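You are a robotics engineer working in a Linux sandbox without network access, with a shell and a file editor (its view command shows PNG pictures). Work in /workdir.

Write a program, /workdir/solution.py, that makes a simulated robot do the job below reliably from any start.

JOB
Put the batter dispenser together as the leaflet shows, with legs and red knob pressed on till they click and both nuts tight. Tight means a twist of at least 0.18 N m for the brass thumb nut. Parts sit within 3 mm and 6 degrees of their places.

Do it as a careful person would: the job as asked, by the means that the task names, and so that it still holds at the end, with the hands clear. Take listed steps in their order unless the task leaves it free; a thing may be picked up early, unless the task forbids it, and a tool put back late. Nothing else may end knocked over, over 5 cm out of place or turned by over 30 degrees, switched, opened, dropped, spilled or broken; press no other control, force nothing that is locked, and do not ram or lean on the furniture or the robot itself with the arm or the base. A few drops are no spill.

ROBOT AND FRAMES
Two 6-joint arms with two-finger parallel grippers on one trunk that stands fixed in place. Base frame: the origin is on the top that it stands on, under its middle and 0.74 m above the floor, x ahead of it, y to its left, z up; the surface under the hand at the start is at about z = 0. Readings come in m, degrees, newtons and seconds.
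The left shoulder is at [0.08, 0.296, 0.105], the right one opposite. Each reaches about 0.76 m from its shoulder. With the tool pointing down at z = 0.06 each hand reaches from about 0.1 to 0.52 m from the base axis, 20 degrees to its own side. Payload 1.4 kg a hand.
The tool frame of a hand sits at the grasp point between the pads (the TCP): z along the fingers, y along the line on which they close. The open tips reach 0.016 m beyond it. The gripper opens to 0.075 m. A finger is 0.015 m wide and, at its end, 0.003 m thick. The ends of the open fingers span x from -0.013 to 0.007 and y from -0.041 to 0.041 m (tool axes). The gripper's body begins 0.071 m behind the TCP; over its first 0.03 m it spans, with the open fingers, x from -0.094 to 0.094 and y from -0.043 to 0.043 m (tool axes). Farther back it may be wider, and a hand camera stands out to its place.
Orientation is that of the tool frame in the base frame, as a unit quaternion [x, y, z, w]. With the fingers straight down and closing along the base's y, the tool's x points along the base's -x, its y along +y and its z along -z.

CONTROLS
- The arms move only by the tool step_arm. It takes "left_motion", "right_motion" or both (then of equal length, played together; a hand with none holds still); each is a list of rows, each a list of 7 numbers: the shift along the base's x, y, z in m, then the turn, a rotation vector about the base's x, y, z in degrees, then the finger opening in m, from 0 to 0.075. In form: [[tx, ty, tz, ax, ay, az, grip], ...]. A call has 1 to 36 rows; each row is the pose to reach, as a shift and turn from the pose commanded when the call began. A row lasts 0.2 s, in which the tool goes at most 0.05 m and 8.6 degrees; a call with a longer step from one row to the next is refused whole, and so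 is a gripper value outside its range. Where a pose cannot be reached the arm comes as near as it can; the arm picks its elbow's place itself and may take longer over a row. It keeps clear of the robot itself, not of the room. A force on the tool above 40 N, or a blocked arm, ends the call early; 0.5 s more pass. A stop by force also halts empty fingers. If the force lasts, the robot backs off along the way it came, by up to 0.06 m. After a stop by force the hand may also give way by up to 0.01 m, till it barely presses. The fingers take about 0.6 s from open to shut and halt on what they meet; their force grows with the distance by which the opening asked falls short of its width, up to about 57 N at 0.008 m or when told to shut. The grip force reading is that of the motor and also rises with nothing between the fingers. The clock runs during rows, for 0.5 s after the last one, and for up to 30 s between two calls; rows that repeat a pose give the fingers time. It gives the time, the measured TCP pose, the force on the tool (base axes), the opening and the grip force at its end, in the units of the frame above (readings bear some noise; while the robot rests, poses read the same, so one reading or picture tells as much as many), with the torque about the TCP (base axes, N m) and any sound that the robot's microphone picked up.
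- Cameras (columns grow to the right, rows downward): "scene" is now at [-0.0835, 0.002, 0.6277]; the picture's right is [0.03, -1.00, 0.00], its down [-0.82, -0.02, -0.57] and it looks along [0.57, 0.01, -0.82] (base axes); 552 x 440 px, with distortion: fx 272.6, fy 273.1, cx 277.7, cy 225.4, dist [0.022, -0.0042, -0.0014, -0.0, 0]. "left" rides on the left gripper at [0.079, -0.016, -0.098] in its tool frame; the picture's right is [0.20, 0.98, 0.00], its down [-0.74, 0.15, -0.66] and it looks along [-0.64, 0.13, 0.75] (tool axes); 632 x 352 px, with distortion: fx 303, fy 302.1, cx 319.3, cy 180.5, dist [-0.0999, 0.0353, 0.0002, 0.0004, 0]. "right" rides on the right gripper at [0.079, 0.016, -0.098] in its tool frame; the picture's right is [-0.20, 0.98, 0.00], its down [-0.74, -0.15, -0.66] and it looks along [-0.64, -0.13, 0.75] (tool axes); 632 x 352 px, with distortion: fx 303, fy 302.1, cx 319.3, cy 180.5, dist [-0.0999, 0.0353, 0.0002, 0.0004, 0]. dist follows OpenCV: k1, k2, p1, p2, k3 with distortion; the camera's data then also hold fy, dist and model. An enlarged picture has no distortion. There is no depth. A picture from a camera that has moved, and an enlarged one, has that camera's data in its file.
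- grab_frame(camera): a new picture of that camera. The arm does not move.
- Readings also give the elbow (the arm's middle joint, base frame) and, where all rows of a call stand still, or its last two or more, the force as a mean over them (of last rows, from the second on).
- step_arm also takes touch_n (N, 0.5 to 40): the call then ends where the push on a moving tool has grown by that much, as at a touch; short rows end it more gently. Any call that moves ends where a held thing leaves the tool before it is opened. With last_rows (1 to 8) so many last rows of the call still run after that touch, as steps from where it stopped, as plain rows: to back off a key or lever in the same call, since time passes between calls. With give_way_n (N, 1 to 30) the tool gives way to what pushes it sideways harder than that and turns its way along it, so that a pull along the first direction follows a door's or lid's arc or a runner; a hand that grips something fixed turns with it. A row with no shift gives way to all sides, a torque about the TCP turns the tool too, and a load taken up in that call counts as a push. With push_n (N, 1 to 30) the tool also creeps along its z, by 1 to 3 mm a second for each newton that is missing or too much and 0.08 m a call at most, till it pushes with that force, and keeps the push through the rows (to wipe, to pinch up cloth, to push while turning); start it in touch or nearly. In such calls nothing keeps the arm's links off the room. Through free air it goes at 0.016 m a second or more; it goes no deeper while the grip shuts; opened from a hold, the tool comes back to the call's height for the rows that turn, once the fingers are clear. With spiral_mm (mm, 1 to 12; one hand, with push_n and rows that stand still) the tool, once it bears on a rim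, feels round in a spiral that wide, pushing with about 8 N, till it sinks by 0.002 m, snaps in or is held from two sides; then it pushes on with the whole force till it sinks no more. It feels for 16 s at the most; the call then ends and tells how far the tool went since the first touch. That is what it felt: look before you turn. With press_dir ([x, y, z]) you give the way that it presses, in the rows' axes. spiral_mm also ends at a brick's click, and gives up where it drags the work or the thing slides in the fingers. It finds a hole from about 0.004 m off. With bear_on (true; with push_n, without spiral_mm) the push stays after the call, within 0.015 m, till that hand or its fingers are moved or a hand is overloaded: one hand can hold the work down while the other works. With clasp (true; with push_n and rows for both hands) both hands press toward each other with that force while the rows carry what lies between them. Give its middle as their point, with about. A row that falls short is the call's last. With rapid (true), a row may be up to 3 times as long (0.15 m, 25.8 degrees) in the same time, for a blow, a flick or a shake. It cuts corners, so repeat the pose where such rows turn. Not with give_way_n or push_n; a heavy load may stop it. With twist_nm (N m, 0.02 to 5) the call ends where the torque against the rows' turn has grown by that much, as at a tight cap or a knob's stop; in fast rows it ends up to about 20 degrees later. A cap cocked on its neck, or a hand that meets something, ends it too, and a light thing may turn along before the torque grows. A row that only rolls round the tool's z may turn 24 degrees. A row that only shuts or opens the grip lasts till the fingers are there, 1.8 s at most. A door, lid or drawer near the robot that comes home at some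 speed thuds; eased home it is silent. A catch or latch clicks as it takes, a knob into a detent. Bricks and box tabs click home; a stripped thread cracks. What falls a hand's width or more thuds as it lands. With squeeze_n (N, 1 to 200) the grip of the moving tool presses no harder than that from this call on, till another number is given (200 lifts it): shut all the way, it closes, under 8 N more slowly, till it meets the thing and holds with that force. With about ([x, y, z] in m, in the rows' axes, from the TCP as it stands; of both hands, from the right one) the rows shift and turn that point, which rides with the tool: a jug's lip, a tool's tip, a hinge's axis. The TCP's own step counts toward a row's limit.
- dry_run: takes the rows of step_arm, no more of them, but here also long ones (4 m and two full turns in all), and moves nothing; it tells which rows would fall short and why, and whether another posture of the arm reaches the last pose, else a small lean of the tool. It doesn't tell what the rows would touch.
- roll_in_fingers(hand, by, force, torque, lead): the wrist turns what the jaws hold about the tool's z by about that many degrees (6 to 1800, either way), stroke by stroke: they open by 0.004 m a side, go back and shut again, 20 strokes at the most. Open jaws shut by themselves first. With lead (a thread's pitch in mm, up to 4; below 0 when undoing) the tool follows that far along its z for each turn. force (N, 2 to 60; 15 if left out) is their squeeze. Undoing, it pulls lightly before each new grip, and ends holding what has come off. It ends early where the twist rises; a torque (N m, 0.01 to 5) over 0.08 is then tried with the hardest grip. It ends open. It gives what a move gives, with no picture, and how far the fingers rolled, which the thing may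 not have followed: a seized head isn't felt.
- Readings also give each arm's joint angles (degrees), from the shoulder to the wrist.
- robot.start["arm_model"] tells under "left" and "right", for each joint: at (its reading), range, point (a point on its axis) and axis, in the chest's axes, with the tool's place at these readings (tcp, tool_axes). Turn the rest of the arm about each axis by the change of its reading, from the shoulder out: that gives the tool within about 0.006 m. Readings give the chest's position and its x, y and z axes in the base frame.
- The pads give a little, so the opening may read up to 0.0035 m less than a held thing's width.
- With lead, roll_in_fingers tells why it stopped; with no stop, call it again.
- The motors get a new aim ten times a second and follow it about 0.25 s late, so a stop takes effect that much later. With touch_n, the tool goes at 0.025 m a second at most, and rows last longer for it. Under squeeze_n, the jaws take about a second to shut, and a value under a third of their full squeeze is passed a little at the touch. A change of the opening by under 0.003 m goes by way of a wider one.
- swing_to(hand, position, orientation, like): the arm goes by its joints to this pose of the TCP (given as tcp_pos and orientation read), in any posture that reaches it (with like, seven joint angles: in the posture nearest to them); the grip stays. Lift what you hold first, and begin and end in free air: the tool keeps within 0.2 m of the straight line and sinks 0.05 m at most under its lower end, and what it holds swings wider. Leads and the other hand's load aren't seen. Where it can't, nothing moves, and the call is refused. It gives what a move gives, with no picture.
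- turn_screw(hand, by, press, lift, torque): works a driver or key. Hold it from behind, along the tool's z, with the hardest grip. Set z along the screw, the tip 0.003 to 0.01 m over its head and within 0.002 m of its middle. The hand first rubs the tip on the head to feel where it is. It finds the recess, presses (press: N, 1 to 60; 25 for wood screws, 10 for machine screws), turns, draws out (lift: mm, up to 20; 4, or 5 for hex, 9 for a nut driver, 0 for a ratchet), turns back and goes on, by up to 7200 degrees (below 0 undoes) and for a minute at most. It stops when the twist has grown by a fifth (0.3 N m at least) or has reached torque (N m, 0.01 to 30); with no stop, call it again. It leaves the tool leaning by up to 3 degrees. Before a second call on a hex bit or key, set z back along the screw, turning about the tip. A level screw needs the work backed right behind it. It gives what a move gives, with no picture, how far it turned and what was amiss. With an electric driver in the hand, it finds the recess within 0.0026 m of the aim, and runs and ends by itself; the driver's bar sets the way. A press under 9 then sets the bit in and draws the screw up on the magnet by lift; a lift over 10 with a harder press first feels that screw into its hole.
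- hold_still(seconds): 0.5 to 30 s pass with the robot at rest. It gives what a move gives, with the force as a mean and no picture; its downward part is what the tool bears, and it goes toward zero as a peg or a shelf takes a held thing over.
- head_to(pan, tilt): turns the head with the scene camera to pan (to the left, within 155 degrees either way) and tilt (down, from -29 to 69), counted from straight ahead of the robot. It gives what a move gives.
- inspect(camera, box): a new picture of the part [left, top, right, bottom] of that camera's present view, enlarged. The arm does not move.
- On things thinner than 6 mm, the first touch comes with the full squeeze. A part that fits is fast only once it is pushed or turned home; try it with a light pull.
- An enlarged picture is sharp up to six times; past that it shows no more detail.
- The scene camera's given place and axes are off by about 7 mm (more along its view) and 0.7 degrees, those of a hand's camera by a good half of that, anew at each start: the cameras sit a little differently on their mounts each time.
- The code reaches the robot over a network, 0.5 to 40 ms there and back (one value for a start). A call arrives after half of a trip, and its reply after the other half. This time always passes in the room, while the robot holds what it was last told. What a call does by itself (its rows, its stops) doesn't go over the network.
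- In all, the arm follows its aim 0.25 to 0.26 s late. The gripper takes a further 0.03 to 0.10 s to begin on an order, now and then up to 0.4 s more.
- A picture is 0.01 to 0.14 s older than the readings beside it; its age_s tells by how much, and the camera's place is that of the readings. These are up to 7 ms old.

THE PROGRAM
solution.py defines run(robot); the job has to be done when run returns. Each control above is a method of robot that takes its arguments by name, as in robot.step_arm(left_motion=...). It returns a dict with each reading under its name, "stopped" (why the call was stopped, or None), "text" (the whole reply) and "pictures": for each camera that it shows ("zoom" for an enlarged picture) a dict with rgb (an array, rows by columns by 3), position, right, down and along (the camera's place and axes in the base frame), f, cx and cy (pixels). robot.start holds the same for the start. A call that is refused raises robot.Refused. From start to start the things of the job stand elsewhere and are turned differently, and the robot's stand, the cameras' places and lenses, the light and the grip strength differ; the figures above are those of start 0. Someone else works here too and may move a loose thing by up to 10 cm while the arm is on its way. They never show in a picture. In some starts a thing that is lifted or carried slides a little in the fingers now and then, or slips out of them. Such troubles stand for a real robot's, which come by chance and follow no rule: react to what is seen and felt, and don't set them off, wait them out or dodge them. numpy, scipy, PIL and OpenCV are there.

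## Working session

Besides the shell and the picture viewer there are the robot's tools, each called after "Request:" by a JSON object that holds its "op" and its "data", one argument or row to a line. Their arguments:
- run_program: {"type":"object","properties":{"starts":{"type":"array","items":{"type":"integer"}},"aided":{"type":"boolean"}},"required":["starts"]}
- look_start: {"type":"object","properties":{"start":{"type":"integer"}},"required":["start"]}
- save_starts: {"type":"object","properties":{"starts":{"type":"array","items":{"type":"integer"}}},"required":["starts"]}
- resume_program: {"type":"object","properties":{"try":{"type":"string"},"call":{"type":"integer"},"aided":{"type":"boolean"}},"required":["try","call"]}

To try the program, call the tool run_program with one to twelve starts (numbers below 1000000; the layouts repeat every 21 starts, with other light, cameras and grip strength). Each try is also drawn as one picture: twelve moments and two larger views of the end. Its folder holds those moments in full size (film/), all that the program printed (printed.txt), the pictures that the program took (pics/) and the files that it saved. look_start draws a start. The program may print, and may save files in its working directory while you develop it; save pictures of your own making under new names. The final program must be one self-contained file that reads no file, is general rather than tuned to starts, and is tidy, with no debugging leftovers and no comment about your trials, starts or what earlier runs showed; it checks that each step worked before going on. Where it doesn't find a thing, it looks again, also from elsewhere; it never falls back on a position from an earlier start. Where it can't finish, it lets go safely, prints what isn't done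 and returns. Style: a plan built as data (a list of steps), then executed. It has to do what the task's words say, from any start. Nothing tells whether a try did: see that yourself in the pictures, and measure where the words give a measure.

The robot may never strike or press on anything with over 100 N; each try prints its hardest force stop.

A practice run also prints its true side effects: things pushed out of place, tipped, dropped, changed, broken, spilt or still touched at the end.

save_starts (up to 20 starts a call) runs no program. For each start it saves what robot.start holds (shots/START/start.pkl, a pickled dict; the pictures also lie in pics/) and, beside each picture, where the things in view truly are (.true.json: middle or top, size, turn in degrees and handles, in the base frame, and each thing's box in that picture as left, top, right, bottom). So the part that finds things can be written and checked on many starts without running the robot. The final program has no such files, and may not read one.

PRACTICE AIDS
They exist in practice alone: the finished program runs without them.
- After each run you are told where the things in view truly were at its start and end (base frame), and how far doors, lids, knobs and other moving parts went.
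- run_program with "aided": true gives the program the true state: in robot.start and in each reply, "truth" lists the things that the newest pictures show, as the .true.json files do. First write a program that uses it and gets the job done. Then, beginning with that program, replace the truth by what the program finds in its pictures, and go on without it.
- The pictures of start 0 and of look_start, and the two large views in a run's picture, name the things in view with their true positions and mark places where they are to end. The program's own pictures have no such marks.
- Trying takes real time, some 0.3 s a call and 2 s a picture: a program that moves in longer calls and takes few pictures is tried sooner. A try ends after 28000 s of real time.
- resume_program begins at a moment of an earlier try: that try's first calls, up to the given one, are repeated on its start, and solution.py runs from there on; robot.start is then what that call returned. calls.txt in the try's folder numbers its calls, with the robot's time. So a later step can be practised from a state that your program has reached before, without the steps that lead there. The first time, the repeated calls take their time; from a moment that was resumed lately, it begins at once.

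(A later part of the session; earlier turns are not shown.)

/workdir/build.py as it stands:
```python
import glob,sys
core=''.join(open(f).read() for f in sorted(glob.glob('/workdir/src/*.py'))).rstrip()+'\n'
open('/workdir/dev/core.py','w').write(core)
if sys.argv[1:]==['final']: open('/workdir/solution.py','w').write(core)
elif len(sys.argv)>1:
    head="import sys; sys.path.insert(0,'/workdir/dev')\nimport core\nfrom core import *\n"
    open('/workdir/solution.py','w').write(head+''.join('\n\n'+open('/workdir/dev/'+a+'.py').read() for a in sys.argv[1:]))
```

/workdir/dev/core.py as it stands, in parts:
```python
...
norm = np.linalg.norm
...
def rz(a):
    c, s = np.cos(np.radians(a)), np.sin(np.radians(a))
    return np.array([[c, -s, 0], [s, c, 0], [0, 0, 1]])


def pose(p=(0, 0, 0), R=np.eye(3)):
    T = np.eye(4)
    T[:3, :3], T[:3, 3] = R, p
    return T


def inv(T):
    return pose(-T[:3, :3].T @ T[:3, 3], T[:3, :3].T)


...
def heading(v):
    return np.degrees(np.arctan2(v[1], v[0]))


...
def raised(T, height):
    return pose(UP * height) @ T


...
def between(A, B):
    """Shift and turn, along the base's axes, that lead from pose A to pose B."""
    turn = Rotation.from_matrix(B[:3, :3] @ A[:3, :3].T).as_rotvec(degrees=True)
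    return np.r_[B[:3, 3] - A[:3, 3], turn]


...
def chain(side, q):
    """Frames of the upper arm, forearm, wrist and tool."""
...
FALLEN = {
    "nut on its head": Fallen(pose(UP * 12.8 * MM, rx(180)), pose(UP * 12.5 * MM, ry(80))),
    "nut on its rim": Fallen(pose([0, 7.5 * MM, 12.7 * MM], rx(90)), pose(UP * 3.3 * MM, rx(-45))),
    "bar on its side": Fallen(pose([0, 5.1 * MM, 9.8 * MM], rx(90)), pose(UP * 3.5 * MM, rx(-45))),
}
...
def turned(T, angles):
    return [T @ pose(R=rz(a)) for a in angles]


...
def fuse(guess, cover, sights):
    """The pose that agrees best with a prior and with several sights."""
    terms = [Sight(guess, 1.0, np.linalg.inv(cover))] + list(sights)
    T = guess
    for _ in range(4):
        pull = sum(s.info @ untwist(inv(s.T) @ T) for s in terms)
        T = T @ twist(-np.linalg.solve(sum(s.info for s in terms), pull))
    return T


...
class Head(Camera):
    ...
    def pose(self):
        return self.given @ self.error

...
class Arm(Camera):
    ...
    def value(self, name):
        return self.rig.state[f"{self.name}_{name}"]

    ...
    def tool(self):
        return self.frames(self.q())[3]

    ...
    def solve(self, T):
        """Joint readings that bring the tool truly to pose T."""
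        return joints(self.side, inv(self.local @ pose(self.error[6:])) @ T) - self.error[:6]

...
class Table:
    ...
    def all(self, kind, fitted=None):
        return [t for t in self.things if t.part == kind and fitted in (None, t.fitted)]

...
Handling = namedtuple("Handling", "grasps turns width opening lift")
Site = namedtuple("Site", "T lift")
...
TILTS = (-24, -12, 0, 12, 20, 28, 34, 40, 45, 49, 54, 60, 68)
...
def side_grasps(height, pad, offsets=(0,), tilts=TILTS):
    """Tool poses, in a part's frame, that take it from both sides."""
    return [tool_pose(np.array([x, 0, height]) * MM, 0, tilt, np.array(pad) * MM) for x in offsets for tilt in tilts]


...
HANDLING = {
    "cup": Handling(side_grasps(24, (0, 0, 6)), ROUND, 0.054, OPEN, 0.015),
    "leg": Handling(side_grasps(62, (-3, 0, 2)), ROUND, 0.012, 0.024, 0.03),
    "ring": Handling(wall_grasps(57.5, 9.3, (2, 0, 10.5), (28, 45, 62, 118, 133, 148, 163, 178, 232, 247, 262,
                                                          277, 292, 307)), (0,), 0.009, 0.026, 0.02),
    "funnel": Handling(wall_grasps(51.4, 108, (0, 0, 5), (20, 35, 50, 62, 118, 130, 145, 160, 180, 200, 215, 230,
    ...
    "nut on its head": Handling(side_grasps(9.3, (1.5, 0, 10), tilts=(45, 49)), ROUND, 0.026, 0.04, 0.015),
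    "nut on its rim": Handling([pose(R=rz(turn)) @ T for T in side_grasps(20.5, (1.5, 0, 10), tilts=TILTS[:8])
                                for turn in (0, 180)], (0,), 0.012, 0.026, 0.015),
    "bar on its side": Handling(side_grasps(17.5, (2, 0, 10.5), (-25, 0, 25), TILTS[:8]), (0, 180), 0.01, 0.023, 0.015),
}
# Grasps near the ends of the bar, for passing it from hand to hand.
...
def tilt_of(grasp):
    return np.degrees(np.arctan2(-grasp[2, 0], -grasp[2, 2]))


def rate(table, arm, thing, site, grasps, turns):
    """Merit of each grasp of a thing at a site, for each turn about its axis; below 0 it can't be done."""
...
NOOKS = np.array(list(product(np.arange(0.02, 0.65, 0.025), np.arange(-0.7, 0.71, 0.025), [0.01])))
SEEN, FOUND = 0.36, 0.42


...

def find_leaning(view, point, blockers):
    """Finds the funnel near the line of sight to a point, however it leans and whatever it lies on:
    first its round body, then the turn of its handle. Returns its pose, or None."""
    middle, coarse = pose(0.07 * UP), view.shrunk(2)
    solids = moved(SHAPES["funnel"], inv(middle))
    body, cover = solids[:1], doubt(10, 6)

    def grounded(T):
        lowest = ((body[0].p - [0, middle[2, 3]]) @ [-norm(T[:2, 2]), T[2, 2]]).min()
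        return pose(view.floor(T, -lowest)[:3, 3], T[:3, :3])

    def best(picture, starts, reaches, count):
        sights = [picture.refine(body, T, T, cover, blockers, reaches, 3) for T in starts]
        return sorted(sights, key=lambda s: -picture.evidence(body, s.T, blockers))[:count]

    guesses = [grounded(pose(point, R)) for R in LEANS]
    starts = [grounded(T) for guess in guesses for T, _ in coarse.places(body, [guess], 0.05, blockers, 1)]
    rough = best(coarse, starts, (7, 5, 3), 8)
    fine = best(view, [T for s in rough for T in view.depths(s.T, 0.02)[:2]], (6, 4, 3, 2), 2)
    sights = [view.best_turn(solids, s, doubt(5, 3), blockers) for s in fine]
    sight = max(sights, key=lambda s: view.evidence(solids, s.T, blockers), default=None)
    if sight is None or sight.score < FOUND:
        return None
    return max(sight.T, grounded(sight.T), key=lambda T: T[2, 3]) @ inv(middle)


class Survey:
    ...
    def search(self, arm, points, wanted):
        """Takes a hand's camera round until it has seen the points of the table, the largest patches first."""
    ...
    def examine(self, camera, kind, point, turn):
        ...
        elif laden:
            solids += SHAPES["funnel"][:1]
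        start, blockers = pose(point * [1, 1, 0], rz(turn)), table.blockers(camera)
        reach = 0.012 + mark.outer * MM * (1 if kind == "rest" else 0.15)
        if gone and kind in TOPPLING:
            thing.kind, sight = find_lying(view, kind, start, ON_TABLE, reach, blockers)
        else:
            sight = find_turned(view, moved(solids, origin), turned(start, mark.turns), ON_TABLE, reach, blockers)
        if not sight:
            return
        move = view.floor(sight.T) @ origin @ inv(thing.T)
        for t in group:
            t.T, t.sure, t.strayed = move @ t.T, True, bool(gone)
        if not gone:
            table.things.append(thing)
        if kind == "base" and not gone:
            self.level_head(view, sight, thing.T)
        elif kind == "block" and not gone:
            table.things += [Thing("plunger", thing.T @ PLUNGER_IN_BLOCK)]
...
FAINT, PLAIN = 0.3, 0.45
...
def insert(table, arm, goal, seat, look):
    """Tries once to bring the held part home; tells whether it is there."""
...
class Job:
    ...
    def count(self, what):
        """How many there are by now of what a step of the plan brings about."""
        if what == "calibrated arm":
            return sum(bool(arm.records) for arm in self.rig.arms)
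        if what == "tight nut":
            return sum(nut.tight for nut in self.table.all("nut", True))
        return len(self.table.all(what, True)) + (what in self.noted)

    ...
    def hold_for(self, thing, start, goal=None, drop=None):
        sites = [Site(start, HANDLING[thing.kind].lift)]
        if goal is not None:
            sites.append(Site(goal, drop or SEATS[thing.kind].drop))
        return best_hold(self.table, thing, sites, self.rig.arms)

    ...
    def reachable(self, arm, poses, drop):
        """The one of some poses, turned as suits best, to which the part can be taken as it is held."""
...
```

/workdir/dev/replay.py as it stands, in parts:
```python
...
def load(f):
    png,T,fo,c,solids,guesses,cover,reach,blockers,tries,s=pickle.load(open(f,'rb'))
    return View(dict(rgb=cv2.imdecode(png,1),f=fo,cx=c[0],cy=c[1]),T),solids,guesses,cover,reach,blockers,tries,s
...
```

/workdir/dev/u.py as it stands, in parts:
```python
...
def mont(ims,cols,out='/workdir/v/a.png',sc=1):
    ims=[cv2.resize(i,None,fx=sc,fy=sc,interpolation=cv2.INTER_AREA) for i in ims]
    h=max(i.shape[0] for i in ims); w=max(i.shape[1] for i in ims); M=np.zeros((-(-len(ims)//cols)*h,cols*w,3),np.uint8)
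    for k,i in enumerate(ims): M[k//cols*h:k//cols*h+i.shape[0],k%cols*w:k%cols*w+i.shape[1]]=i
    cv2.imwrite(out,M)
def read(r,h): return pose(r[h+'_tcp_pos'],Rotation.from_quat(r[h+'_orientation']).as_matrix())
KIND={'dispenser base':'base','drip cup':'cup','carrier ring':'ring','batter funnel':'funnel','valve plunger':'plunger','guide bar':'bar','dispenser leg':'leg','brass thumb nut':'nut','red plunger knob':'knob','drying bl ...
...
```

View /workdir/v/a.png

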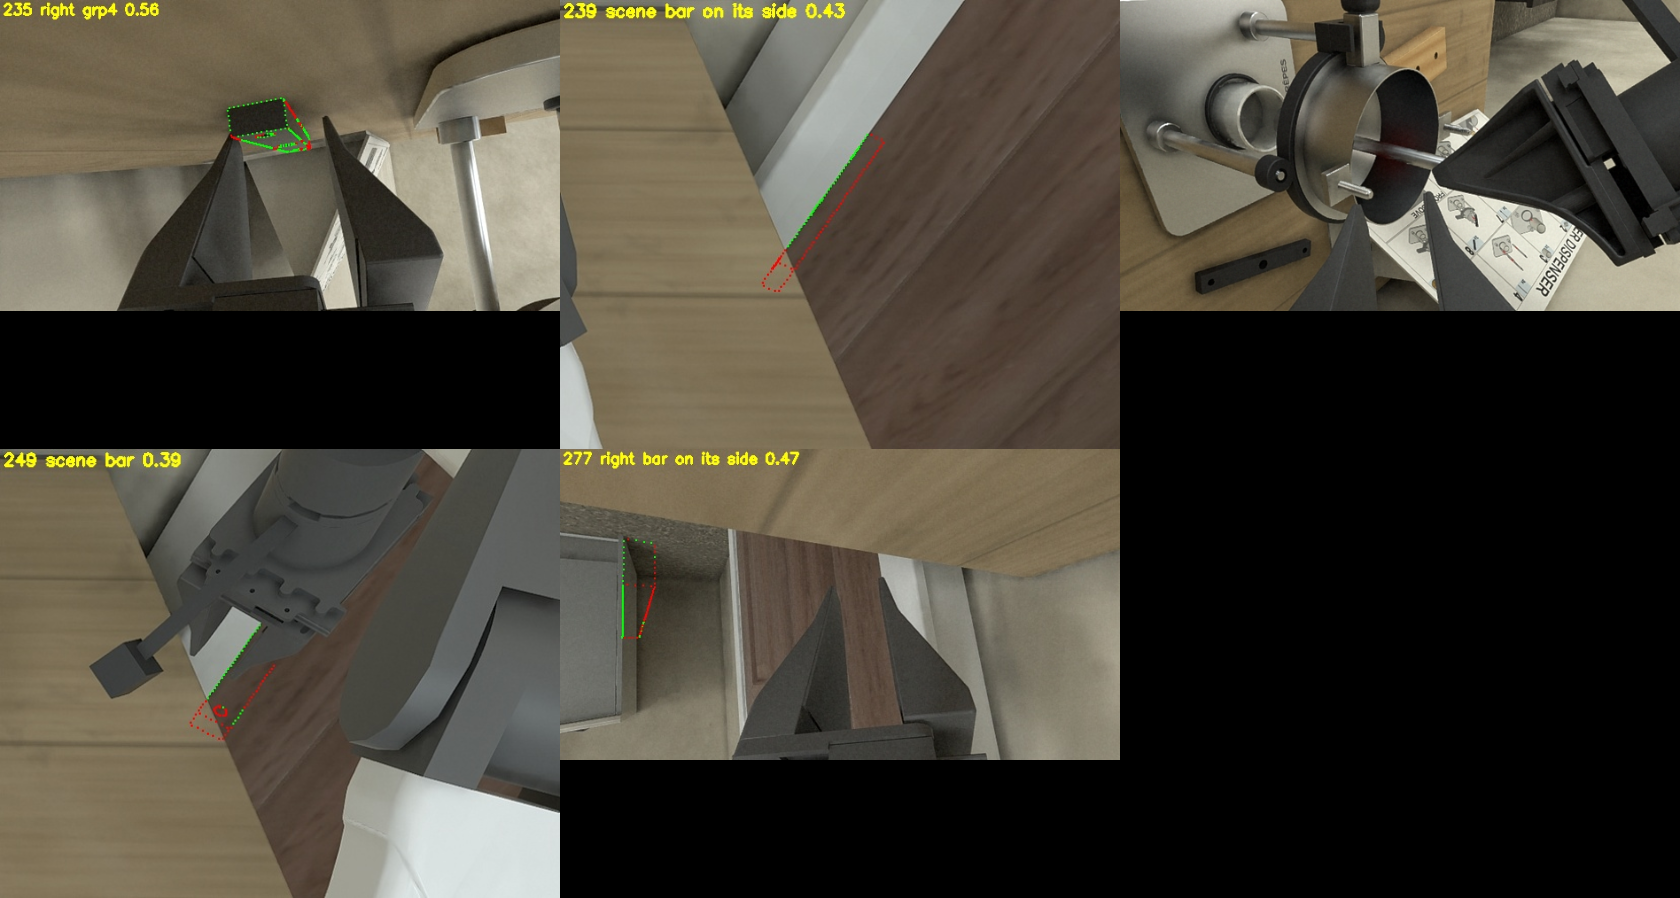

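```bash
cd /workdir; grep -h -E "see .*(on its)" runs/04[0-3]*/log.txt runs/03[3-9]*/log.txt runs/050_start1{44,52,54}/log.txt 2>/dev/null | awk '{s=""; for(i=5;i<=NF;i++){ if($i ~ /^0\.[0-9][0-9]$/){print s, $i; break}; s=s" "$i}}' | awk '$NF>0.4' | sort | uniq -c | awk '{k=$2" "$3" "$6; a[k]=a[k]" "$NF} END{for(k in a) print k":"a[k]}'; echo; grep -n -E "HOLD|SETBACK|see .* (bar|bar on its side) 0.[4-9]" runs/050_start152/log.txt | sed -n '8,40p' | cut -c1-140; echo;  grep -n -E "HOLD .*on its" runs/0*/log.txt | cut -c1-120 | grep -v start145
```

```text
left bar side: 0.59
left nut head: 0.41 0.42
right nut head: 0.62
scene nut rim: 0.48 0.52 0.54 0.64
scene bar side: 0.41 0.43 0.46 0.70
scene nut head: 0.42 0.55
right nut rim: 0.52

273:[295 478s] HOLD plunger 1.02 left 49 [60, 120] (426 288 4)
319:[340 548s] HOLD bar 1.10 right 34 [0, 180] (400 117 0)
326:[358 575s] SETBACK stopped in row 1 (right hand): the held thing left the tool; the commanded pose is now the measured one
328:[360 575s]    see 196 scene bar 0.88 259 (2.6 0.8 -2.6 -0.1 -0.0 4.9)
329:[360 575s]    see 197 scene bar on its side 0.40 164 (-2.5 2.4 -1.4 -0.0 0.0 4.9)
330:[360 575s] HOLD bar 0.99 left 40 [180, 0] (396 113 0)
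332:[366 590s]    see 199 left bar 0.44 309 (-9.3 0.0 1.5 0.2 -0.1 7.0)
338:[378 604s] SETBACK the bar is not where it was
343:[385 610s]    see 207 scene bar on its side 0.41 250 (-14.1 -11.4 -0.0 -0.0 0.1 7.7)
345:[386 610s]    see 209 scene bar on its side 0.46 145 (6.0 7.0 0.1 -0.0 0.0 9.4)
346:[386 610s] HOLD bar on its side 1.18 right 28 [180] (535 -535 0)
353:[397 632s] SETBACK the bar on its side is not where it was
355:[399 632s]    see 215 scene bar 0.91 273 (2.1 -1.2 -2.6 -0.1 -0.0 4.9)
357:[399 632s] HOLD bar 0.99 left 40 [0, 0] (407 166 0)
359:[405 646s]    see 218 left bar 0.59 415 (1.0 1.3 -0.6 -0.0 0.2 7.4)
368:[420 670s]    see 226 right bar 0.81 281 (0.5 0.3 -0.5 -0.7 0.8 -0.1)
369:[420 670s]    see 227 left bar 0.65 461 (-0.2 -0.3 0.6 0.4 -0.4 0.2)
370:[420 670s]    see 228 scene bar 0.70 240 (-0.4 -1.4 -0.3 0.2 -0.1 -0.2)
378:[426 678s]    see 232 right bar 0.80 270 (0.7 -0.2 0.2 -0.1 0.7 -0.8)
379:[426 678s]    see 233 left bar 0.69 459 (-0.3 0.3 -0.5 0.1 -0.7 0.7)
380:[426 678s]    see 234 scene bar 0.67 217 (-0.1 -0.8 -0.4 0.2 -0.1 -0.4)
389:[432 687s]    see 238 right bar 0.64 254 (0.2 -1.2 -0.5 -0.0 0.3 -0.4)
390:[432 687s]    see 239 left bar 0.57 455 (-0.1 0.9 0.2 0.1 -0.4 0.5)
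391:[432 687s]    see 240 scene bar 0.67 219 (-0.3 -0.8 -0.6 0.1 -0.0 -0.3)
402:[440 698s]    see 244 right bar 0.55 199 (0.2 -0.2 -0.1 -0.1 0.5 -0.2)
404:[440 698s]    see 246 scene bar 0.48 132 (0.1 -0.1 -0.5 -0.0 0.0 -0.1)
409:[445 706s]    see 250 right bar 0.51 239 (0.9 0.3 0.1 -0.4 1.3 -0.3)
410:[445 706s]    see 251 left bar 0.42 254 (0.1 0.4 -0.1 0.3 -0.3 0.5)
411:[445 706s]    see 252 scene bar 0.54 232 (0.1 -0.1 0.0 0.0 0.4 -0.1)
415:[446 706s] HOLD nut 1.10 left 34 [350, 120] (261 -93 0)
527:[637 1068s] HOLD nut 1.09 right 34 [0, 260] (425 -238 0)
674:[879 1527s] HOLD knob 0.99 left 40 [230, 70] (123 -156 0)

runs/040_start94/log.txt:5:[655 1144s] HOLD nut on its head 1.03 right 45 [50] (388 -315 0)
runs/040_start94/log.txt:18:[677 1181s] HOLD nut on its rim 1.17 right 20 [0] (288 -184 0)
runs/041_start49/log.txt:6:[365 600s] HOLD bar on its side 1.17 right 28 [180] (539 -531 0)
runs/041_start49/log.txt:17:[377 618s] HOLD bar on its side 1.23 left 12 [0] (231 164 0)
runs/048_start15/log.txt:46:[85 134s] HOLD knob on its side 0.99 right 45 [0] (646 -134 0)
runs/048_start15/log.txt:59:[112 180s] HOLD knob on its head 1.03 right 45 [120] (202 -13 0)
runs/048_start15/log.txt:75:[143 235s] HOLD knob on its side 1.07 left 34 [0] (150 50 0)
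runs/048_start15/log.txt:92:[156 259s] HOLD knob on its side 1.11 left 34 [0] (178 -7 0)
runs/048_start15/log.txt:105:[181 316s] HOLD knob on its side 1.15 left 34 [0] (207 -42 0)
runs/048_start2/log.txt:45:[82 130s] HOLD knob on its head 0.53 left 45 [290] (380 80 0)
runs/048_start2/log.txt:80:[135 223s] HOLD knob on its head 0.53 right 45 [30] (355 -153 0)
runs/048_start4/log.txt:46:[85 132s] HOLD knob on its side 0.20 right 45 [0] (460 -243 0)
runs/048_start6/log.txt:60:[111 171s] HOLD knob on its side 0.61 right 34 [0] (348 -356 0)
runs/048_start7/log.txt:47:[84 132s] HOLD knob on its head 1.03 left 45 [260] (308 -24 0)
runs/048_start7/log.txt:63:[113 185s] HOLD knob on its side 0.94 right 40 [0] (145 11 0)
runs/048_start7/log.txt:76:[144 250s] HOLD knob on its side 1.01 left 40 [0] (241 -259 0)
runs/048_start8/log.txt:46:[85 133s] HOLD knob on its head 0.92 right 45 [80] (235 331 0)
runs/048_start8/log.txt:59:[110 181s] HOLD knob on its side 0.95 right 34 [0] (257 -253 0)
runs/048_start9/log.txt:60:[110 174s] HOLD knob on its head 1.03 left 45 [270] (392 -42 0)
runs/050_start152/log.txt:346:[386 610s] HOLD bar on its side 1.18 right 28 [180] (535 -535 0)
```

```bash
cd /workdir; python3 build.py; cat > dev/t144.py <<'E'
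import sys; sys.path.insert(0,'/workdir/dev')
from u import *
import core
job,_,_=pickle.load(open('/workdir/runs/050_start144/x644.pkl','rb'))
tb=job.table
for t in tb.things: print(t.kind,t.fitted,t.sure,(t.T[:3,3]*1e3).round(),round(heading(t.T[:3,0])))
nut=[t for t in tb.all('nut') if not t.fitted][0]
for name,G,turns in (('all tilts',[pose(R=rz(turn)) @ T for T in side_grasps(20.5, (1.5, 0, 10), tilts=TILTS) for turn in (0,180)],(0,)),
    ('yaws',[pose(R=rz(turn+d)) @ T for T in side_grasps(20.5, (1.5, 0, 10), tilts=TILTS) for turn in (0,180) for d in (-20,20)],(0,)),
    ('across',[pose(R=rz(turn+d)) @ T for T in side_grasps(12.7, (1.5, 0, 10), tilts=TILTS) for turn in (90,270) for d in (0,)],(0,))):
    for arm in job.rig.arms:
        if name=='across': HANDLING[nut.kind]=HANDLING[nut.kind]._replace(opening=.044,width=.026)
        m=rate(tb,arm,nut,Site(nut.T,.015),G,turns)[:,0]
        print(name,arm.name,[(round(tilt_of(pose(R=rz(-heading(g[:3,1])+90))@g)),round(heading(g[:3,1])),round(x,2)) for g,x in zip(G,m) if x>0])
E
python3 dev/t144.py
```

```text
base True True [418. 140.   0.] -97
block False True [436. 431.  -0.] -110
plunger True True [418. 139.  71.] -117
leg True True [487. 132.  12.] -87
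leg True True [381.  80.  12.] -97
leg True True [396. 206.  12.] -47
leaflet False True [636. 448.   0.] -90
rest False True [ 445. -112.    0.] 1
funnel True True [418. 139.  66.] -97
ring True True [418. 140. 129.] -97
cup True True [417. 139.  11.] -7
bar True True [418. 139. 181.] 173
nut True True [357. 146. 191.] 0
nut on its rim False True [651.  68.   0.] 137
knob False True [288. -45.   0.] 0
all tilts left [(45, -90, np.float64(0.22))]
all tilts right []
yaws left []
yaws right []
across left []
across right []
```

```bash
cd /workdir; for s in 143 146 147 148 149 150 151 152 153 154; do echo "== $s"; grep -h -E "STRAYS|CENTRE" runs/050_start$s/log.txt | sed -E "s/\['[a-z', ]*\]//; s/^\[[0-9]+ [0-9]+s\] //; s/STRAYS //; s/'//g" | tr '\n' ';' ; echo; done; grep -E "see .*bar on its side" runs/050_start145/log.txt | awk '{print $5,$10}' | sort -k2 -r | head -5; grep -E "see .* bar 0" runs/050_start145/log.txt | awk '{print $5,$7}' | sort -k2 -r | head -5; sed -n '/def settle/,/^    def [a-z]*(/p' src/40_robot.py; sed -n '/def shift/,/^    def [a-z]*(/p' src/40_robot.py
```

```text
== 143
CENTRE 1;1 [(0.2 -0.6), (1.1 -0.6)]  w [44, 48];2 [(0.5 -0.5), (1.3 -0.5)]  w [44, 29];3 [(0.5 -0.6), (1.4 -0.6)]  w [44, 29];4 [(0.6 -0.6), (1.4 -0.6)]  w [44, 29];5 [(0.7 -0.3), (1.3 -0.3)]  w [44, 29];CENTRE 2;6 [(0.8 0.0), (1.1 0.0)]  w [44, 48];
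== 146
CENTRE 1;1 [(-0.2 0.7), (-1.8 0.7)]  w [48, 44];2 [(-0.2 0.2), (-1.8 0.2)]  w [29, 44];3 [(-0.5 0.9), (-1.9 0.9)]  w [29, 44];4 [(0.1 1.0), (-1.5 1.0)]  w [29, 44];5 [(0.6 0.4), (-0.8 0.4)]  w [29, 44];CENTRE 2;6 [(0.7 -0.0), (-0.8 -0.0)]  w [48, 44];
== 147
CENTRE 1;1 [(-1.3 2.1), (-1.7 2.1)]  w [44, 47];2 [(-1.3 1.9), (-1.8 1.9)]  w [44, 29];3 [(-0.9 1.7), (-1.2 1.7)]  w [44, 29];4 [(0.0 0.6), (1.2 0.7)]  w [44, 29];5 [(0.0 0.5), (1.2 0.5)]  w [44, 29];CENTRE 2;6 [(-0.1 0.8), (1.1 0.8)]  w [44, 48];
== 148
CENTRE 1;1 [(1.8 1.6), (0.9 1.6)]  w [48, 48];2 [(1.7 1.4), (0.9 1.4)]  w [29, 48];3 [(1.6 1.2), (0.9 1.2)]  w [29, 48];4 [(1.2 0.8), (0.7 0.8)]  w [29, 48];5 [(1.2 0.7), (0.9 0.7)]  w [29, 48];CENTRE 2;6 [(-0.0 -0.1), (0.5 -0.1)]  w [48, 48];
== 149
CENTRE 1;1 [(2.1 0.7), (1.7 0.7)]  w [48, 75];2 [(2.1 0.7), (1.7 0.8)]  w [29, 75];3 [(1.9 0.5), (1.6 0.5)]  w [29, 75];4 [(1.5 -0.0), (1.2 -0.0)]  w [29, 75];5 [(0.7 -0.3), (1.2 -0.3)]  w [29, 75];CENTRE 2;6 [(0.4 -0.7), (0.9 -0.7)]  w [48, 75];
== 150
CENTRE 1;1 [(0.8 0.3), (2.3 0.3)]  w [44, 48];2 [(0.8 0.9), (1.9 0.9)]  w [44, 28];3 [(0.5 -0.3), (2.3 -0.3)]  w [44, 28];4 [(0.3 -0.4), (2.3 -0.3)]  w [44, 28];5 [(0.0 -0.6), (2.1 -0.6)]  w [44, 28];CENTRE 2;6 [(-0.9 -0.6), (1.6 -0.6)]  w [44, 48];
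== 151
CENTRE 1;1 [(0.1 0.9), (0.8 0.9)]  w [48, 44];2 [(0.1 1.1), (0.6 1.1)]  w [29, 44];3 [(0.0 0.9), (0.6 0.9)]  w [29, 44];4 [(0.1 0.6), (0.5 0.6)]  w [29, 44];5 [(-0.0 0.1), (0.5 0.1)]  w [29, 44];CENTRE 2;6 [(-0.1 -0.0), (0.6 -0.0)]  w [48, 44];
== 152
CENTRE 1;1 [(-1.8 0.9), (-1.8 0.9)]  w [48, 48];2 [(-1.9 0.9), (-1.7 0.9)]  w [48, 29];3 [(-1.9 0.9), (-1.7 0.9)]  w [48, 29];4 [(-1.9 0.9), (-1.7 0.9)]  w [48, 29];5 [(-1.7 0.9), (-1.6 0.9)]  w [48, 29];CENTRE 2;6 [(-1.7 0.7), (-1.5 0.7)]  w [48, 48];
== 153
CENTRE 1;1 [(0.8 0.2), (-0.0 0.2)]  w [48, 44];2 [(0.5 0.6), (-0.4 0.6)]  w [29, 44];CENTRE 2;3 [(0.6 0.5), (-0.1 0.5)]  w [48, 44];
== 154
CENTRE 1;1 [(1.7 1.4), (-0.0 1.4)]  w [48, 75];2 [(1.6 1.3), (-0.1 1.3)]  w [29, 75];3 [(1.5 1.2), (-0.1 1.2)]  w [29, 75];4 [(1.6 1.2), (-0.0 1.2)]  w [29, 75];5 [(1.5 1.2), (-0.0 1.2)]  w [29, 75];CENTRE 2;6 [(0.7 0.5), (-0.4 0.5)]  w [48, 75];
right 0.62
right 0.59
scene 0.52
scene 0.51
scene 0.50
right 0.44
right 0.42
scene 0.39
scene 0.37
scene 0.35
    def settle(self, T, within=1.2 * MM):
        """Corrects the aim until the tool has come to rest at T, but doesn't force it there."""
        start = self.aim
        for _ in range(5):
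            off = between(self.tool(), T)
            if norm(off[:3]) < within and norm(off[3:]) < 0.5:
                break
            if norm(between(start, shifted(self.aim, off))[:3]) > 0.012 or norm(off[3:]) > 6:
                self.barred.append(self.q())
                raise Setback(f"something is in the {self.name} hand's way")
            self.send([shifted(self.aim, 0.9 * off)] * 3)

    def jaws(self, opening, **options):
    def shift(self, T, speed=0.25, **options):
        """Like glide, but keeps the offset by which the soft arm now stands beside its aim."""
        return self.glide(shifted(self.aimed(), between(self.tool(), T)), speed, **options)

    def bear(self, T, force):
```

```bash
cd /workdir; cat > dev/t152.py <<'E'
import sys; sys.path.insert(0,'/workdir/dev')
from u import *
for s in (152,154,143,148):
  print('==',s)
  for k in range(1,7):
    shots,truth,r=pickle.load(open(f'/workdir/runs/050_start{s}/c{k}.shots','rb'))
    job,_,_=pickle.load(open(f'/workdir/runs/050_start{s}/c{k}.pkl','rb'))
    d={}
    for t in truth:
        if t['name'] in ('dispenser base','carrier ring','batter funnel','red plunger knob','guide bar'): d[KIND[t['name']]]=np.round(np.array(t['centre'])*1e3,1)
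    arm=min(job.rig.arms,key=lambda a: norm(a.tool()[:3,3]-job.table.all('knob')[0].T[:3,3]))
    print(k,' '.join(f'{a}{tuple(map(float,b))}' for a,b in sorted(d.items())),'tool',(arm.tool()[:3,3]*1e3).round(1),'aim-read',(between(arm.read,arm.aim)[:3]*1e3).round(1),np.round(arm.value('wrist_force'),0))
E
python3 dev/t152.py
```

```text
== 152
1 bar(178.0, 99.0, 187.0) base(176.0, 89.0, 12.0) funnel(134.0, 102.0, 137.0) knob(178.0, 98.0, 223.0) ring(175.0, 90.0, 144.0) tool [ 95.2  11.4 315.6] aim-read [0.4 0.9 0.8] [-2.  3.  5.]
2 bar(178.0, 99.0, 187.0) base(176.0, 89.0, 12.0) funnel(134.0, 102.0, 137.0) knob(179.0, 98.0, 223.0) ring(176.0, 90.0, 144.0) tool [166.3  85.  225.8] aim-read [-0.1  0.7  1.8] [0. 0. 1.]
3 bar(178.0, 99.0, 187.0) base(176.0, 89.0, 12.0) funnel(134.0, 102.0, 137.0) knob(178.0, 98.0, 223.0) ring(175.0, 90.0, 144.0) tool [165.5  85.4 225.6] aim-read [-1.2  0.  -1.1] [1. 1. 0.]
4 bar(178.0, 99.0, 187.0) base(176.0, 89.0, 12.0) funnel(134.0, 102.0, 137.0) knob(178.0, 98.0, 223.0) ring(175.0, 90.0, 144.0) tool [164.   85.3 225.6] aim-read [-2.2  1.  -3.6] [ 0. -1.  0.]
5 bar(178.0, 99.0, 187.0) base(176.0, 89.0, 12.0) funnel(133.0, 102.0, 137.0) knob(177.0, 98.0, 223.0) ring(175.0, 90.0, 144.0) tool [163.1  85.6 225.4] aim-read [-5.9  0.8 -5.6] [0. 0. 3.]
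6 bar(178.0, 99.0, 187.0) base(176.0, 89.0, 12.0) funnel(133.0, 102.0, 137.0) knob(177.0, 99.0, 223.0) ring(175.0, 90.0, 144.0) tool [ 95.8   8.9 319.5] aim-read [0.6 0.9 1. ] [-3.  2.  4.]
== 154
1 bar(514.0, 81.0, 187.0) base(523.0, 82.0, 12.0) funnel(514.0, 36.0, 137.0) knob(515.0, 81.0, 223.0) ring(523.0, 81.0, 144.0) tool [415.5 113.5 316.5] aim-read [-0.5  0.3 -0.2] [ 1. -0. -1.]
2 bar(514.0, 81.0, 187.0) base(523.0, 82.0, 12.0) funnel(514.0, 36.0, 137.0) knob(515.0, 82.0, 223.0) ring(523.0, 81.0, 144.0) tool [512.8  79.5 227.7] aim-read [ 0.7 -1.9 -4.7] [ 2. -0.  0.]
3 bar(514.0, 81.0, 187.0) base(523.0, 82.0, 12.0) funnel(514.0, 36.0, 137.0) knob(514.0, 82.0, 223.0) ring(523.0, 81.0, 144.0) tool [512.3  79.9 227.8] aim-read [-0.2 -0.3 -4.6] [-2.  0. -1.]
4 bar(514.0, 81.0, 187.0) base(523.0, 82.0, 12.0) funnel(514.0, 36.0, 137.0) knob(514.0, 82.0, 223.0) ring(523.0, 81.0, 144.0) tool [511.5  80.4 227.5] aim-read [-1.4  0.2 -3.4] [ 2. -1.  0.]
5 bar(514.0, 82.0, 187.0) base(523.0, 82.0, 12.0) funnel(514.0, 36.0, 137.0) knob(513.0, 82.0, 223.0) ring(523.0, 81.0, 144.0) tool [511.5  80.9 227.5] aim-read [-2.4  0.3 -3.4] [ 2. -1.  1.]
6 bar(513.0, 82.0, 187.0) base(523.0, 82.0, 12.0) funnel(513.0, 37.0, 137.0) knob(513.0, 82.0, 223.0) ring(522.0, 81.0, 144.0) tool [416.1 113.8 315.8] aim-read [-0.6  0.4 -0.6] [ 1. -0. -0.]
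== 143
1 bar(286.0, -140.0, 187.0) base(282.0, -149.0, 12.0) funnel(245.0, -121.0, 137.0) knob(286.0, -139.0, 223.0) ring(281.0, -148.0, 144.0) tool [ 242.9 -183.9  305.6] aim-read [ 1.1 -0.  -0.3] [-0. -0. -1.]
2 bar(286.0, -140.0, 187.0) base(282.0, -149.0, 12.0) funnel(245.0, -121.0, 137.0) knob(286.0, -140.0, 223.0) ring(281.0, -148.0, 144.0) tool [ 285.9 -155.7  230.2] aim-read [0.7 0.2 1.1] [ 0. -1.  1.]
3 bar(286.0, -140.0, 187.0) base(282.0, -149.0, 12.0) funnel(245.0, -121.0, 137.0) knob(286.0, -140.0, 223.0) ring(281.0, -148.0, 144.0) tool [ 285.5 -156.4  230.6] aim-read [1.6 0.1 0.7] [-0. -0.  1.]
4 bar(286.0, -140.0, 187.0) base(282.0, -149.0, 12.0) funnel(245.0, -121.0, 137.0) knob(285.0, -140.0, 224.0) ring(281.0, -148.0, 144.0) tool [ 284.9 -156.6  231.2] aim-read [ 0.7 -2.7  0.3] [1. 0. 1.]
5 bar(286.0, -140.0, 187.0) base(282.0, -149.0, 12.0) funnel(245.0, -121.0, 137.0) knob(285.0, -141.0, 224.0) ring(281.0, -148.0, 144.0) tool [ 284.6 -157.1  231.9] aim-read [-1.6 -3.8 -1. ] [1. 0. 0.]
6 bar(286.0, -140.0, 187.0) base(282.0, -149.0, 12.0) funnel(245.0, -121.0, 137.0) knob(285.0, -140.0, 223.0) ring(281.0, -148.0, 144.0) tool [ 243.1 -184.7  305.4] aim-read [ 1.1  0.  -0.5] [ 1. -1. -1.]
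== 148
1 bar(423.0, 49.0, 187.0) base(432.0, 51.0, 12.0) funnel(421.0, 5.0, 137.0) knob(423.0, 49.0, 223.0) ring(431.0, 49.0, 144.0) tool [352.3  95.8 332.2] aim-read [-0.6  1.  -0.1] [-0.  1. -1.]
2 bar(423.0, 49.0, 187.0) base(432.0, 51.0, 12.0) funnel(421.0, 5.0, 137.0) knob(423.0, 49.0, 223.0) ring(431.0, 49.0, 144.0) tool [425.3  51.1 230.3] aim-read [ 1.  -0.2 -2.6] [1. 0. 0.]
3 bar(423.0, 49.0, 187.0) base(432.0, 51.0, 12.0) funnel(421.0, 5.0, 137.0) knob(422.0, 49.0, 223.0) ring(431.0, 49.0, 144.0) tool [424.7  51.9 230.3] aim-read [ 0.4  0.2 -2.5] [ 2. -2.  2.]
4 bar(423.0, 50.0, 187.0) base(432.0, 51.0, 12.0) funnel(421.0, 5.0, 137.0) knob(422.0, 50.0, 223.0) ring(431.0, 49.0, 144.0) tool [424.3  52.4 230.5] aim-read [-1.6  1.9 -3. ] [ 0.  0. -1.]
5 bar(423.0, 50.0, 187.0) base(432.0, 51.0, 12.0) funnel(421.0, 5.0, 137.0) knob(422.0, 50.0, 223.0) ring(431.0, 49.0, 144.0) tool [424.3  52.5 230.6] aim-read [-2.3  2.7 -3.1] [ 2. -2.  0.]
6 bar(422.0, 51.0, 187.0) base(432.0, 51.0, 12.0) funnel(421.0, 6.0, 137.0) knob(422.0, 51.0, 223.0) ring(431.0, 49.0, 144.0) tool [350.2  97.3 335.5] aim-read [-0.7  0.9  0.2] [-0.  2. -2.]
```

```bash
cd /workdir; grep -n -E "HOLD|MISS|see .*bar on its side 0.(5|6)|see .* bar 0.4" runs/050_start145/log.txt | sed -n '9,60p' | cut -c1-120; python3 - <<'E'
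import sys,re; sys.path.insert(0,'dev')
from u import *
d='runs/050_start145/'
ns=[l.split()[3] for l in open(d+'log.txt') if re.search(r'see .*bar on its side 0\.(5[5-9]|6)|see .*right bar 0\.4',l)]
ims=[cv2.imread(d+f'ov/{n}.jpg') for n in ns]
mont(ims,2,sc=.8)
E
```

```text
331:[340 542s] HOLD plunger 1.05 left 45 [50, 150] (419 323 4)
378:[383 605s] HOLD bar 0.42 right 49 [0, 0] (540 126 0)
391:[402 643s] HOLD bar on its side 1.18 right 28 [180] (531 -530 0)
397:[411 660s] MISS bar on its side
418:[425 673s] HOLD bar on its side 1.11 right 40 [180] (529 -527 0)
424:[434 689s] MISS bar on its side
437:[442 689s] HOLD bar on its side 1.14 right 20 [180] (415 -598 0)
441:[447 698s] MISS bar on its side
449:[451 698s]    see 286 scene bar on its side 0.51 151 (8.5 10.6 -0.0 0.0 -0.0 16.5)
450:[451 698s] HOLD bar on its side 0.73 right 28 [180] (548 -543 0)
452:[456 710s]    see 288 right bar 0.44 319 (-0.1 -1.6 -0.1 -0.1 0.1 2.7)
453:[456 710s]    see 289 right bar on its side 0.62 317 (2.8 2.4 0.0 -0.2 0.3 2.7)
456:[460 715s] MISS bar on its side
460:[462 715s]    see 293 scene bar on its side 0.52 130 (6.3 8.7 -0.0 0.0 -0.0 6.5)
461:[462 715s] HOLD bar on its side 0.30 right 34 [180] (535 -533 0)
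467:[471 729s] MISS bar on its side
484:[481 729s] HOLD bar on its side 0.96 right 20 [180] (421 -630 0)
488:[486 740s] MISS bar on its side
496:[490 740s]    see 321 scene bar on its side 0.50 143 (10.6 13.4 -0.1 0.0 -0.0 16.5)
497:[490 740s] HOLD bar on its side 0.23 right 28 [180] (543 -540 0)
499:[495 752s]    see 323 right bar 0.42 316 (-1.8 0.5 -1.1 -0.1 0.1 3.1)
500:[495 752s]    see 324 right bar on its side 0.59 327 (2.5 2.7 0.1 -0.2 0.2 3.1)
503:[499 756s] MISS bar on its side
508:[501 756s] HOLD bar on its side 0.11 right 28 [180] (528 -527 0)
511:[506 763s]    see 331 right bar on its side 0.50 354 (3.4 2.8 -0.0 -0.1 0.1 3.6)
514:[510 768s] MISS bar on its side
525:[517 768s] HOLD bar on its side 0.54 right 28 [180] (431 -670 0)
529:[522 775s] MISS bar on its side
```

View /workdir/v/a.png

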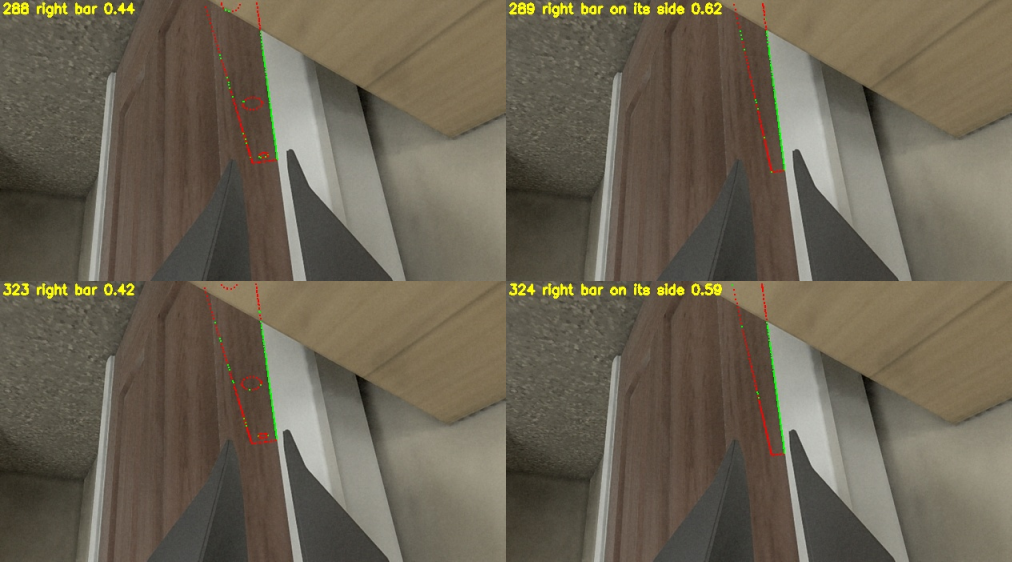

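```bash
cd /workdir; cat dev/ed.py; python3 - <<'E'
import sys; sys.path.insert(0,'dev')
def sub(f,a,b):
    s=open(f).read(); assert s.count(a)==1,(f,a,s.count(a)); open(f,'w').write(s.replace(a,b))
sub('src/70_survey.py',"SEEN, FOUND = 0.36, 0.42\n","SEEN, FOUND, PLAIN = 0.36, 0.42, 0.55\n")
sub('src/70_survey.py',"""        if not sight:
            return
        move = view.floor""","""        if not sight or mirage(thing, sight) and gone:
            return
        move = view.floor""")
sub('src/70_survey.py','''def find_leaning(view''','''def mirage(thing, sight):
    """Any long dark edge looks a little like the bar. It doesn't roll, so far from where it was
    only a plain sight of it lying flat counts."""
    far = norm(between(thing.T, sight.T)[:2]) > 0.3
    return thing.part == "bar" and far and (thing.kind in FALLEN or sight.score < PLAIN)


def find_leaning(view''')
sub('src/70_survey.py',"if not sight or mirage(thing, sight) and gone:","if not sight or gone and mirage(thing, sight):")
sub('src/60_grasps.py',"""    "nut on its rim": Handling([pose(R=rz(turn)) @ T for T in side_grasps(20.5, (1.5, 0, 10), tilts=TILTS[:8])
                                for turn in (0, 180)], (0,), 0.012, 0.026, 0.015),
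    "bar on its side": Handling(side_grasps(17.5, (2, 0, 10.5), (-25, 0, 25), TILTS[:8]), (0, 180), 0.01, 0.023, 0.015),
""","""    "nut on its rim": Handling([pose(R=rz(turn)) @ T for T in side_grasps(20.5, (1.5, 0, 10)) for turn in (0, 180)],
                               (0,), 0.012, 0.026, 0.015),
    "bar on its side": Handling(side_grasps(17.5, (2, 0, 10.5), (-25, 0, 25)), (0, 180), 0.01, 0.023, 0.015),
""")
sub('src/90_plan.py',"""            for _ in range(4):
                off = self.strays""","""            for _ in range(6):
                off = self.strays""")
E
python3 build.py; grep -n "def between" -A6 src/10_geometry.py
cat > dev/t144.py <<'E'
import sys; sys.path.insert(0,'/workdir/dev')
from u import *
import core
job,_,_=pickle.load(open('/workdir/runs/050_start144/x644.pkl','rb'))
tb=job.table
nut=[t for t in tb.all('nut') if not t.fitted][0]
h=job.hold_for(nut,nut.T); print(h.merit,h.arm.name,h.turns)
arm=h.arm; arm.held=nut; arm.grip=inv(h.grasp); 
arm.read=arm.aim=chain(arm.side,arm.solve(raised(nut.T@h.grasp,.02)))[3]
spots = [T for spot in job.spots(nut)[:10] for T in turned(spot, range(0, 360, 45))]
print('tipped',job.reachable(arm,[T @ FALLEN[nut.kind].tipped for T in spots],.025))
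print('flat',job.reachable(arm,job.spots(nut),.025))
E
python3 dev/t144.py
```

```text
def sub(f,a,b,n=1):
    import glob
    f=glob.glob('/workdir/src/'+f+'*')[0] if '/' not in f else '/workdir/'+f
    s=open(f).read(); assert a in s,(f,a); open(f,'w').write(s.replace(a,b,n))
def swap(f,first,last,new):
    """replace from `first` up to (not including) `last`"""
    import glob
    f=glob.glob('/workdir/src/'+f+'*')[0] if '/' not in f else '/workdir/'+f
    s=open(f).read(); i=s.index(first); j=s.index(last,i+1) if last else len(s); open(f,'w').write(s[:i]+new+s[j:])
94:def between(A, B):
95-    """Shift and turn, along the base's axes, that lead from pose A to pose B."""
96-    turn = Rotation.from_matrix(B[:3, :3] @ A[:3, :3].T).as_rotvec(degrees=True)
97-    return np.r_[B[:3, 3] - A[:3, 3], turn]
98-
99-
100-def shifted(A, d):
0.2155838517986195 left [0]
tipped [[ 0.71 -0.5  -0.5   0.19]
 [ 0.71  0.5   0.5  -0.24]
 [ 0.   -0.71  0.71  0.  ]
 [ 0.    0.    0.    1.  ]]
flat [[ 0.   -1.    0.    0.14]
 [ 1.    0.    0.   -0.12]
 [ 0.    0.    1.    0.  ]
 [ 0.    0.    0.    1.  ]]
```

```bash
cd /workdir; python3 build.py final; python3 tools/names.py 2>&1 | tail -8; awk 'length>120' solution.py | head; python3 -c "
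import ast;ast.parse(open('solution.py').read())
import solution; print(len(solution.PLAN))"; grep -n -E "open\(|pickle|truth|start[0-9]|TODO|debug" solution.py; cp solution.py final_v3.py; cp -r src src_v3
```

```text
unused local radius in enter
unused local under in goals
unused local base in built
unused local yaws in spots
unused local top in strays
unused globals ['THREAD', '_', 'run']
unused methods []
long lines [] lines 2372
17
```

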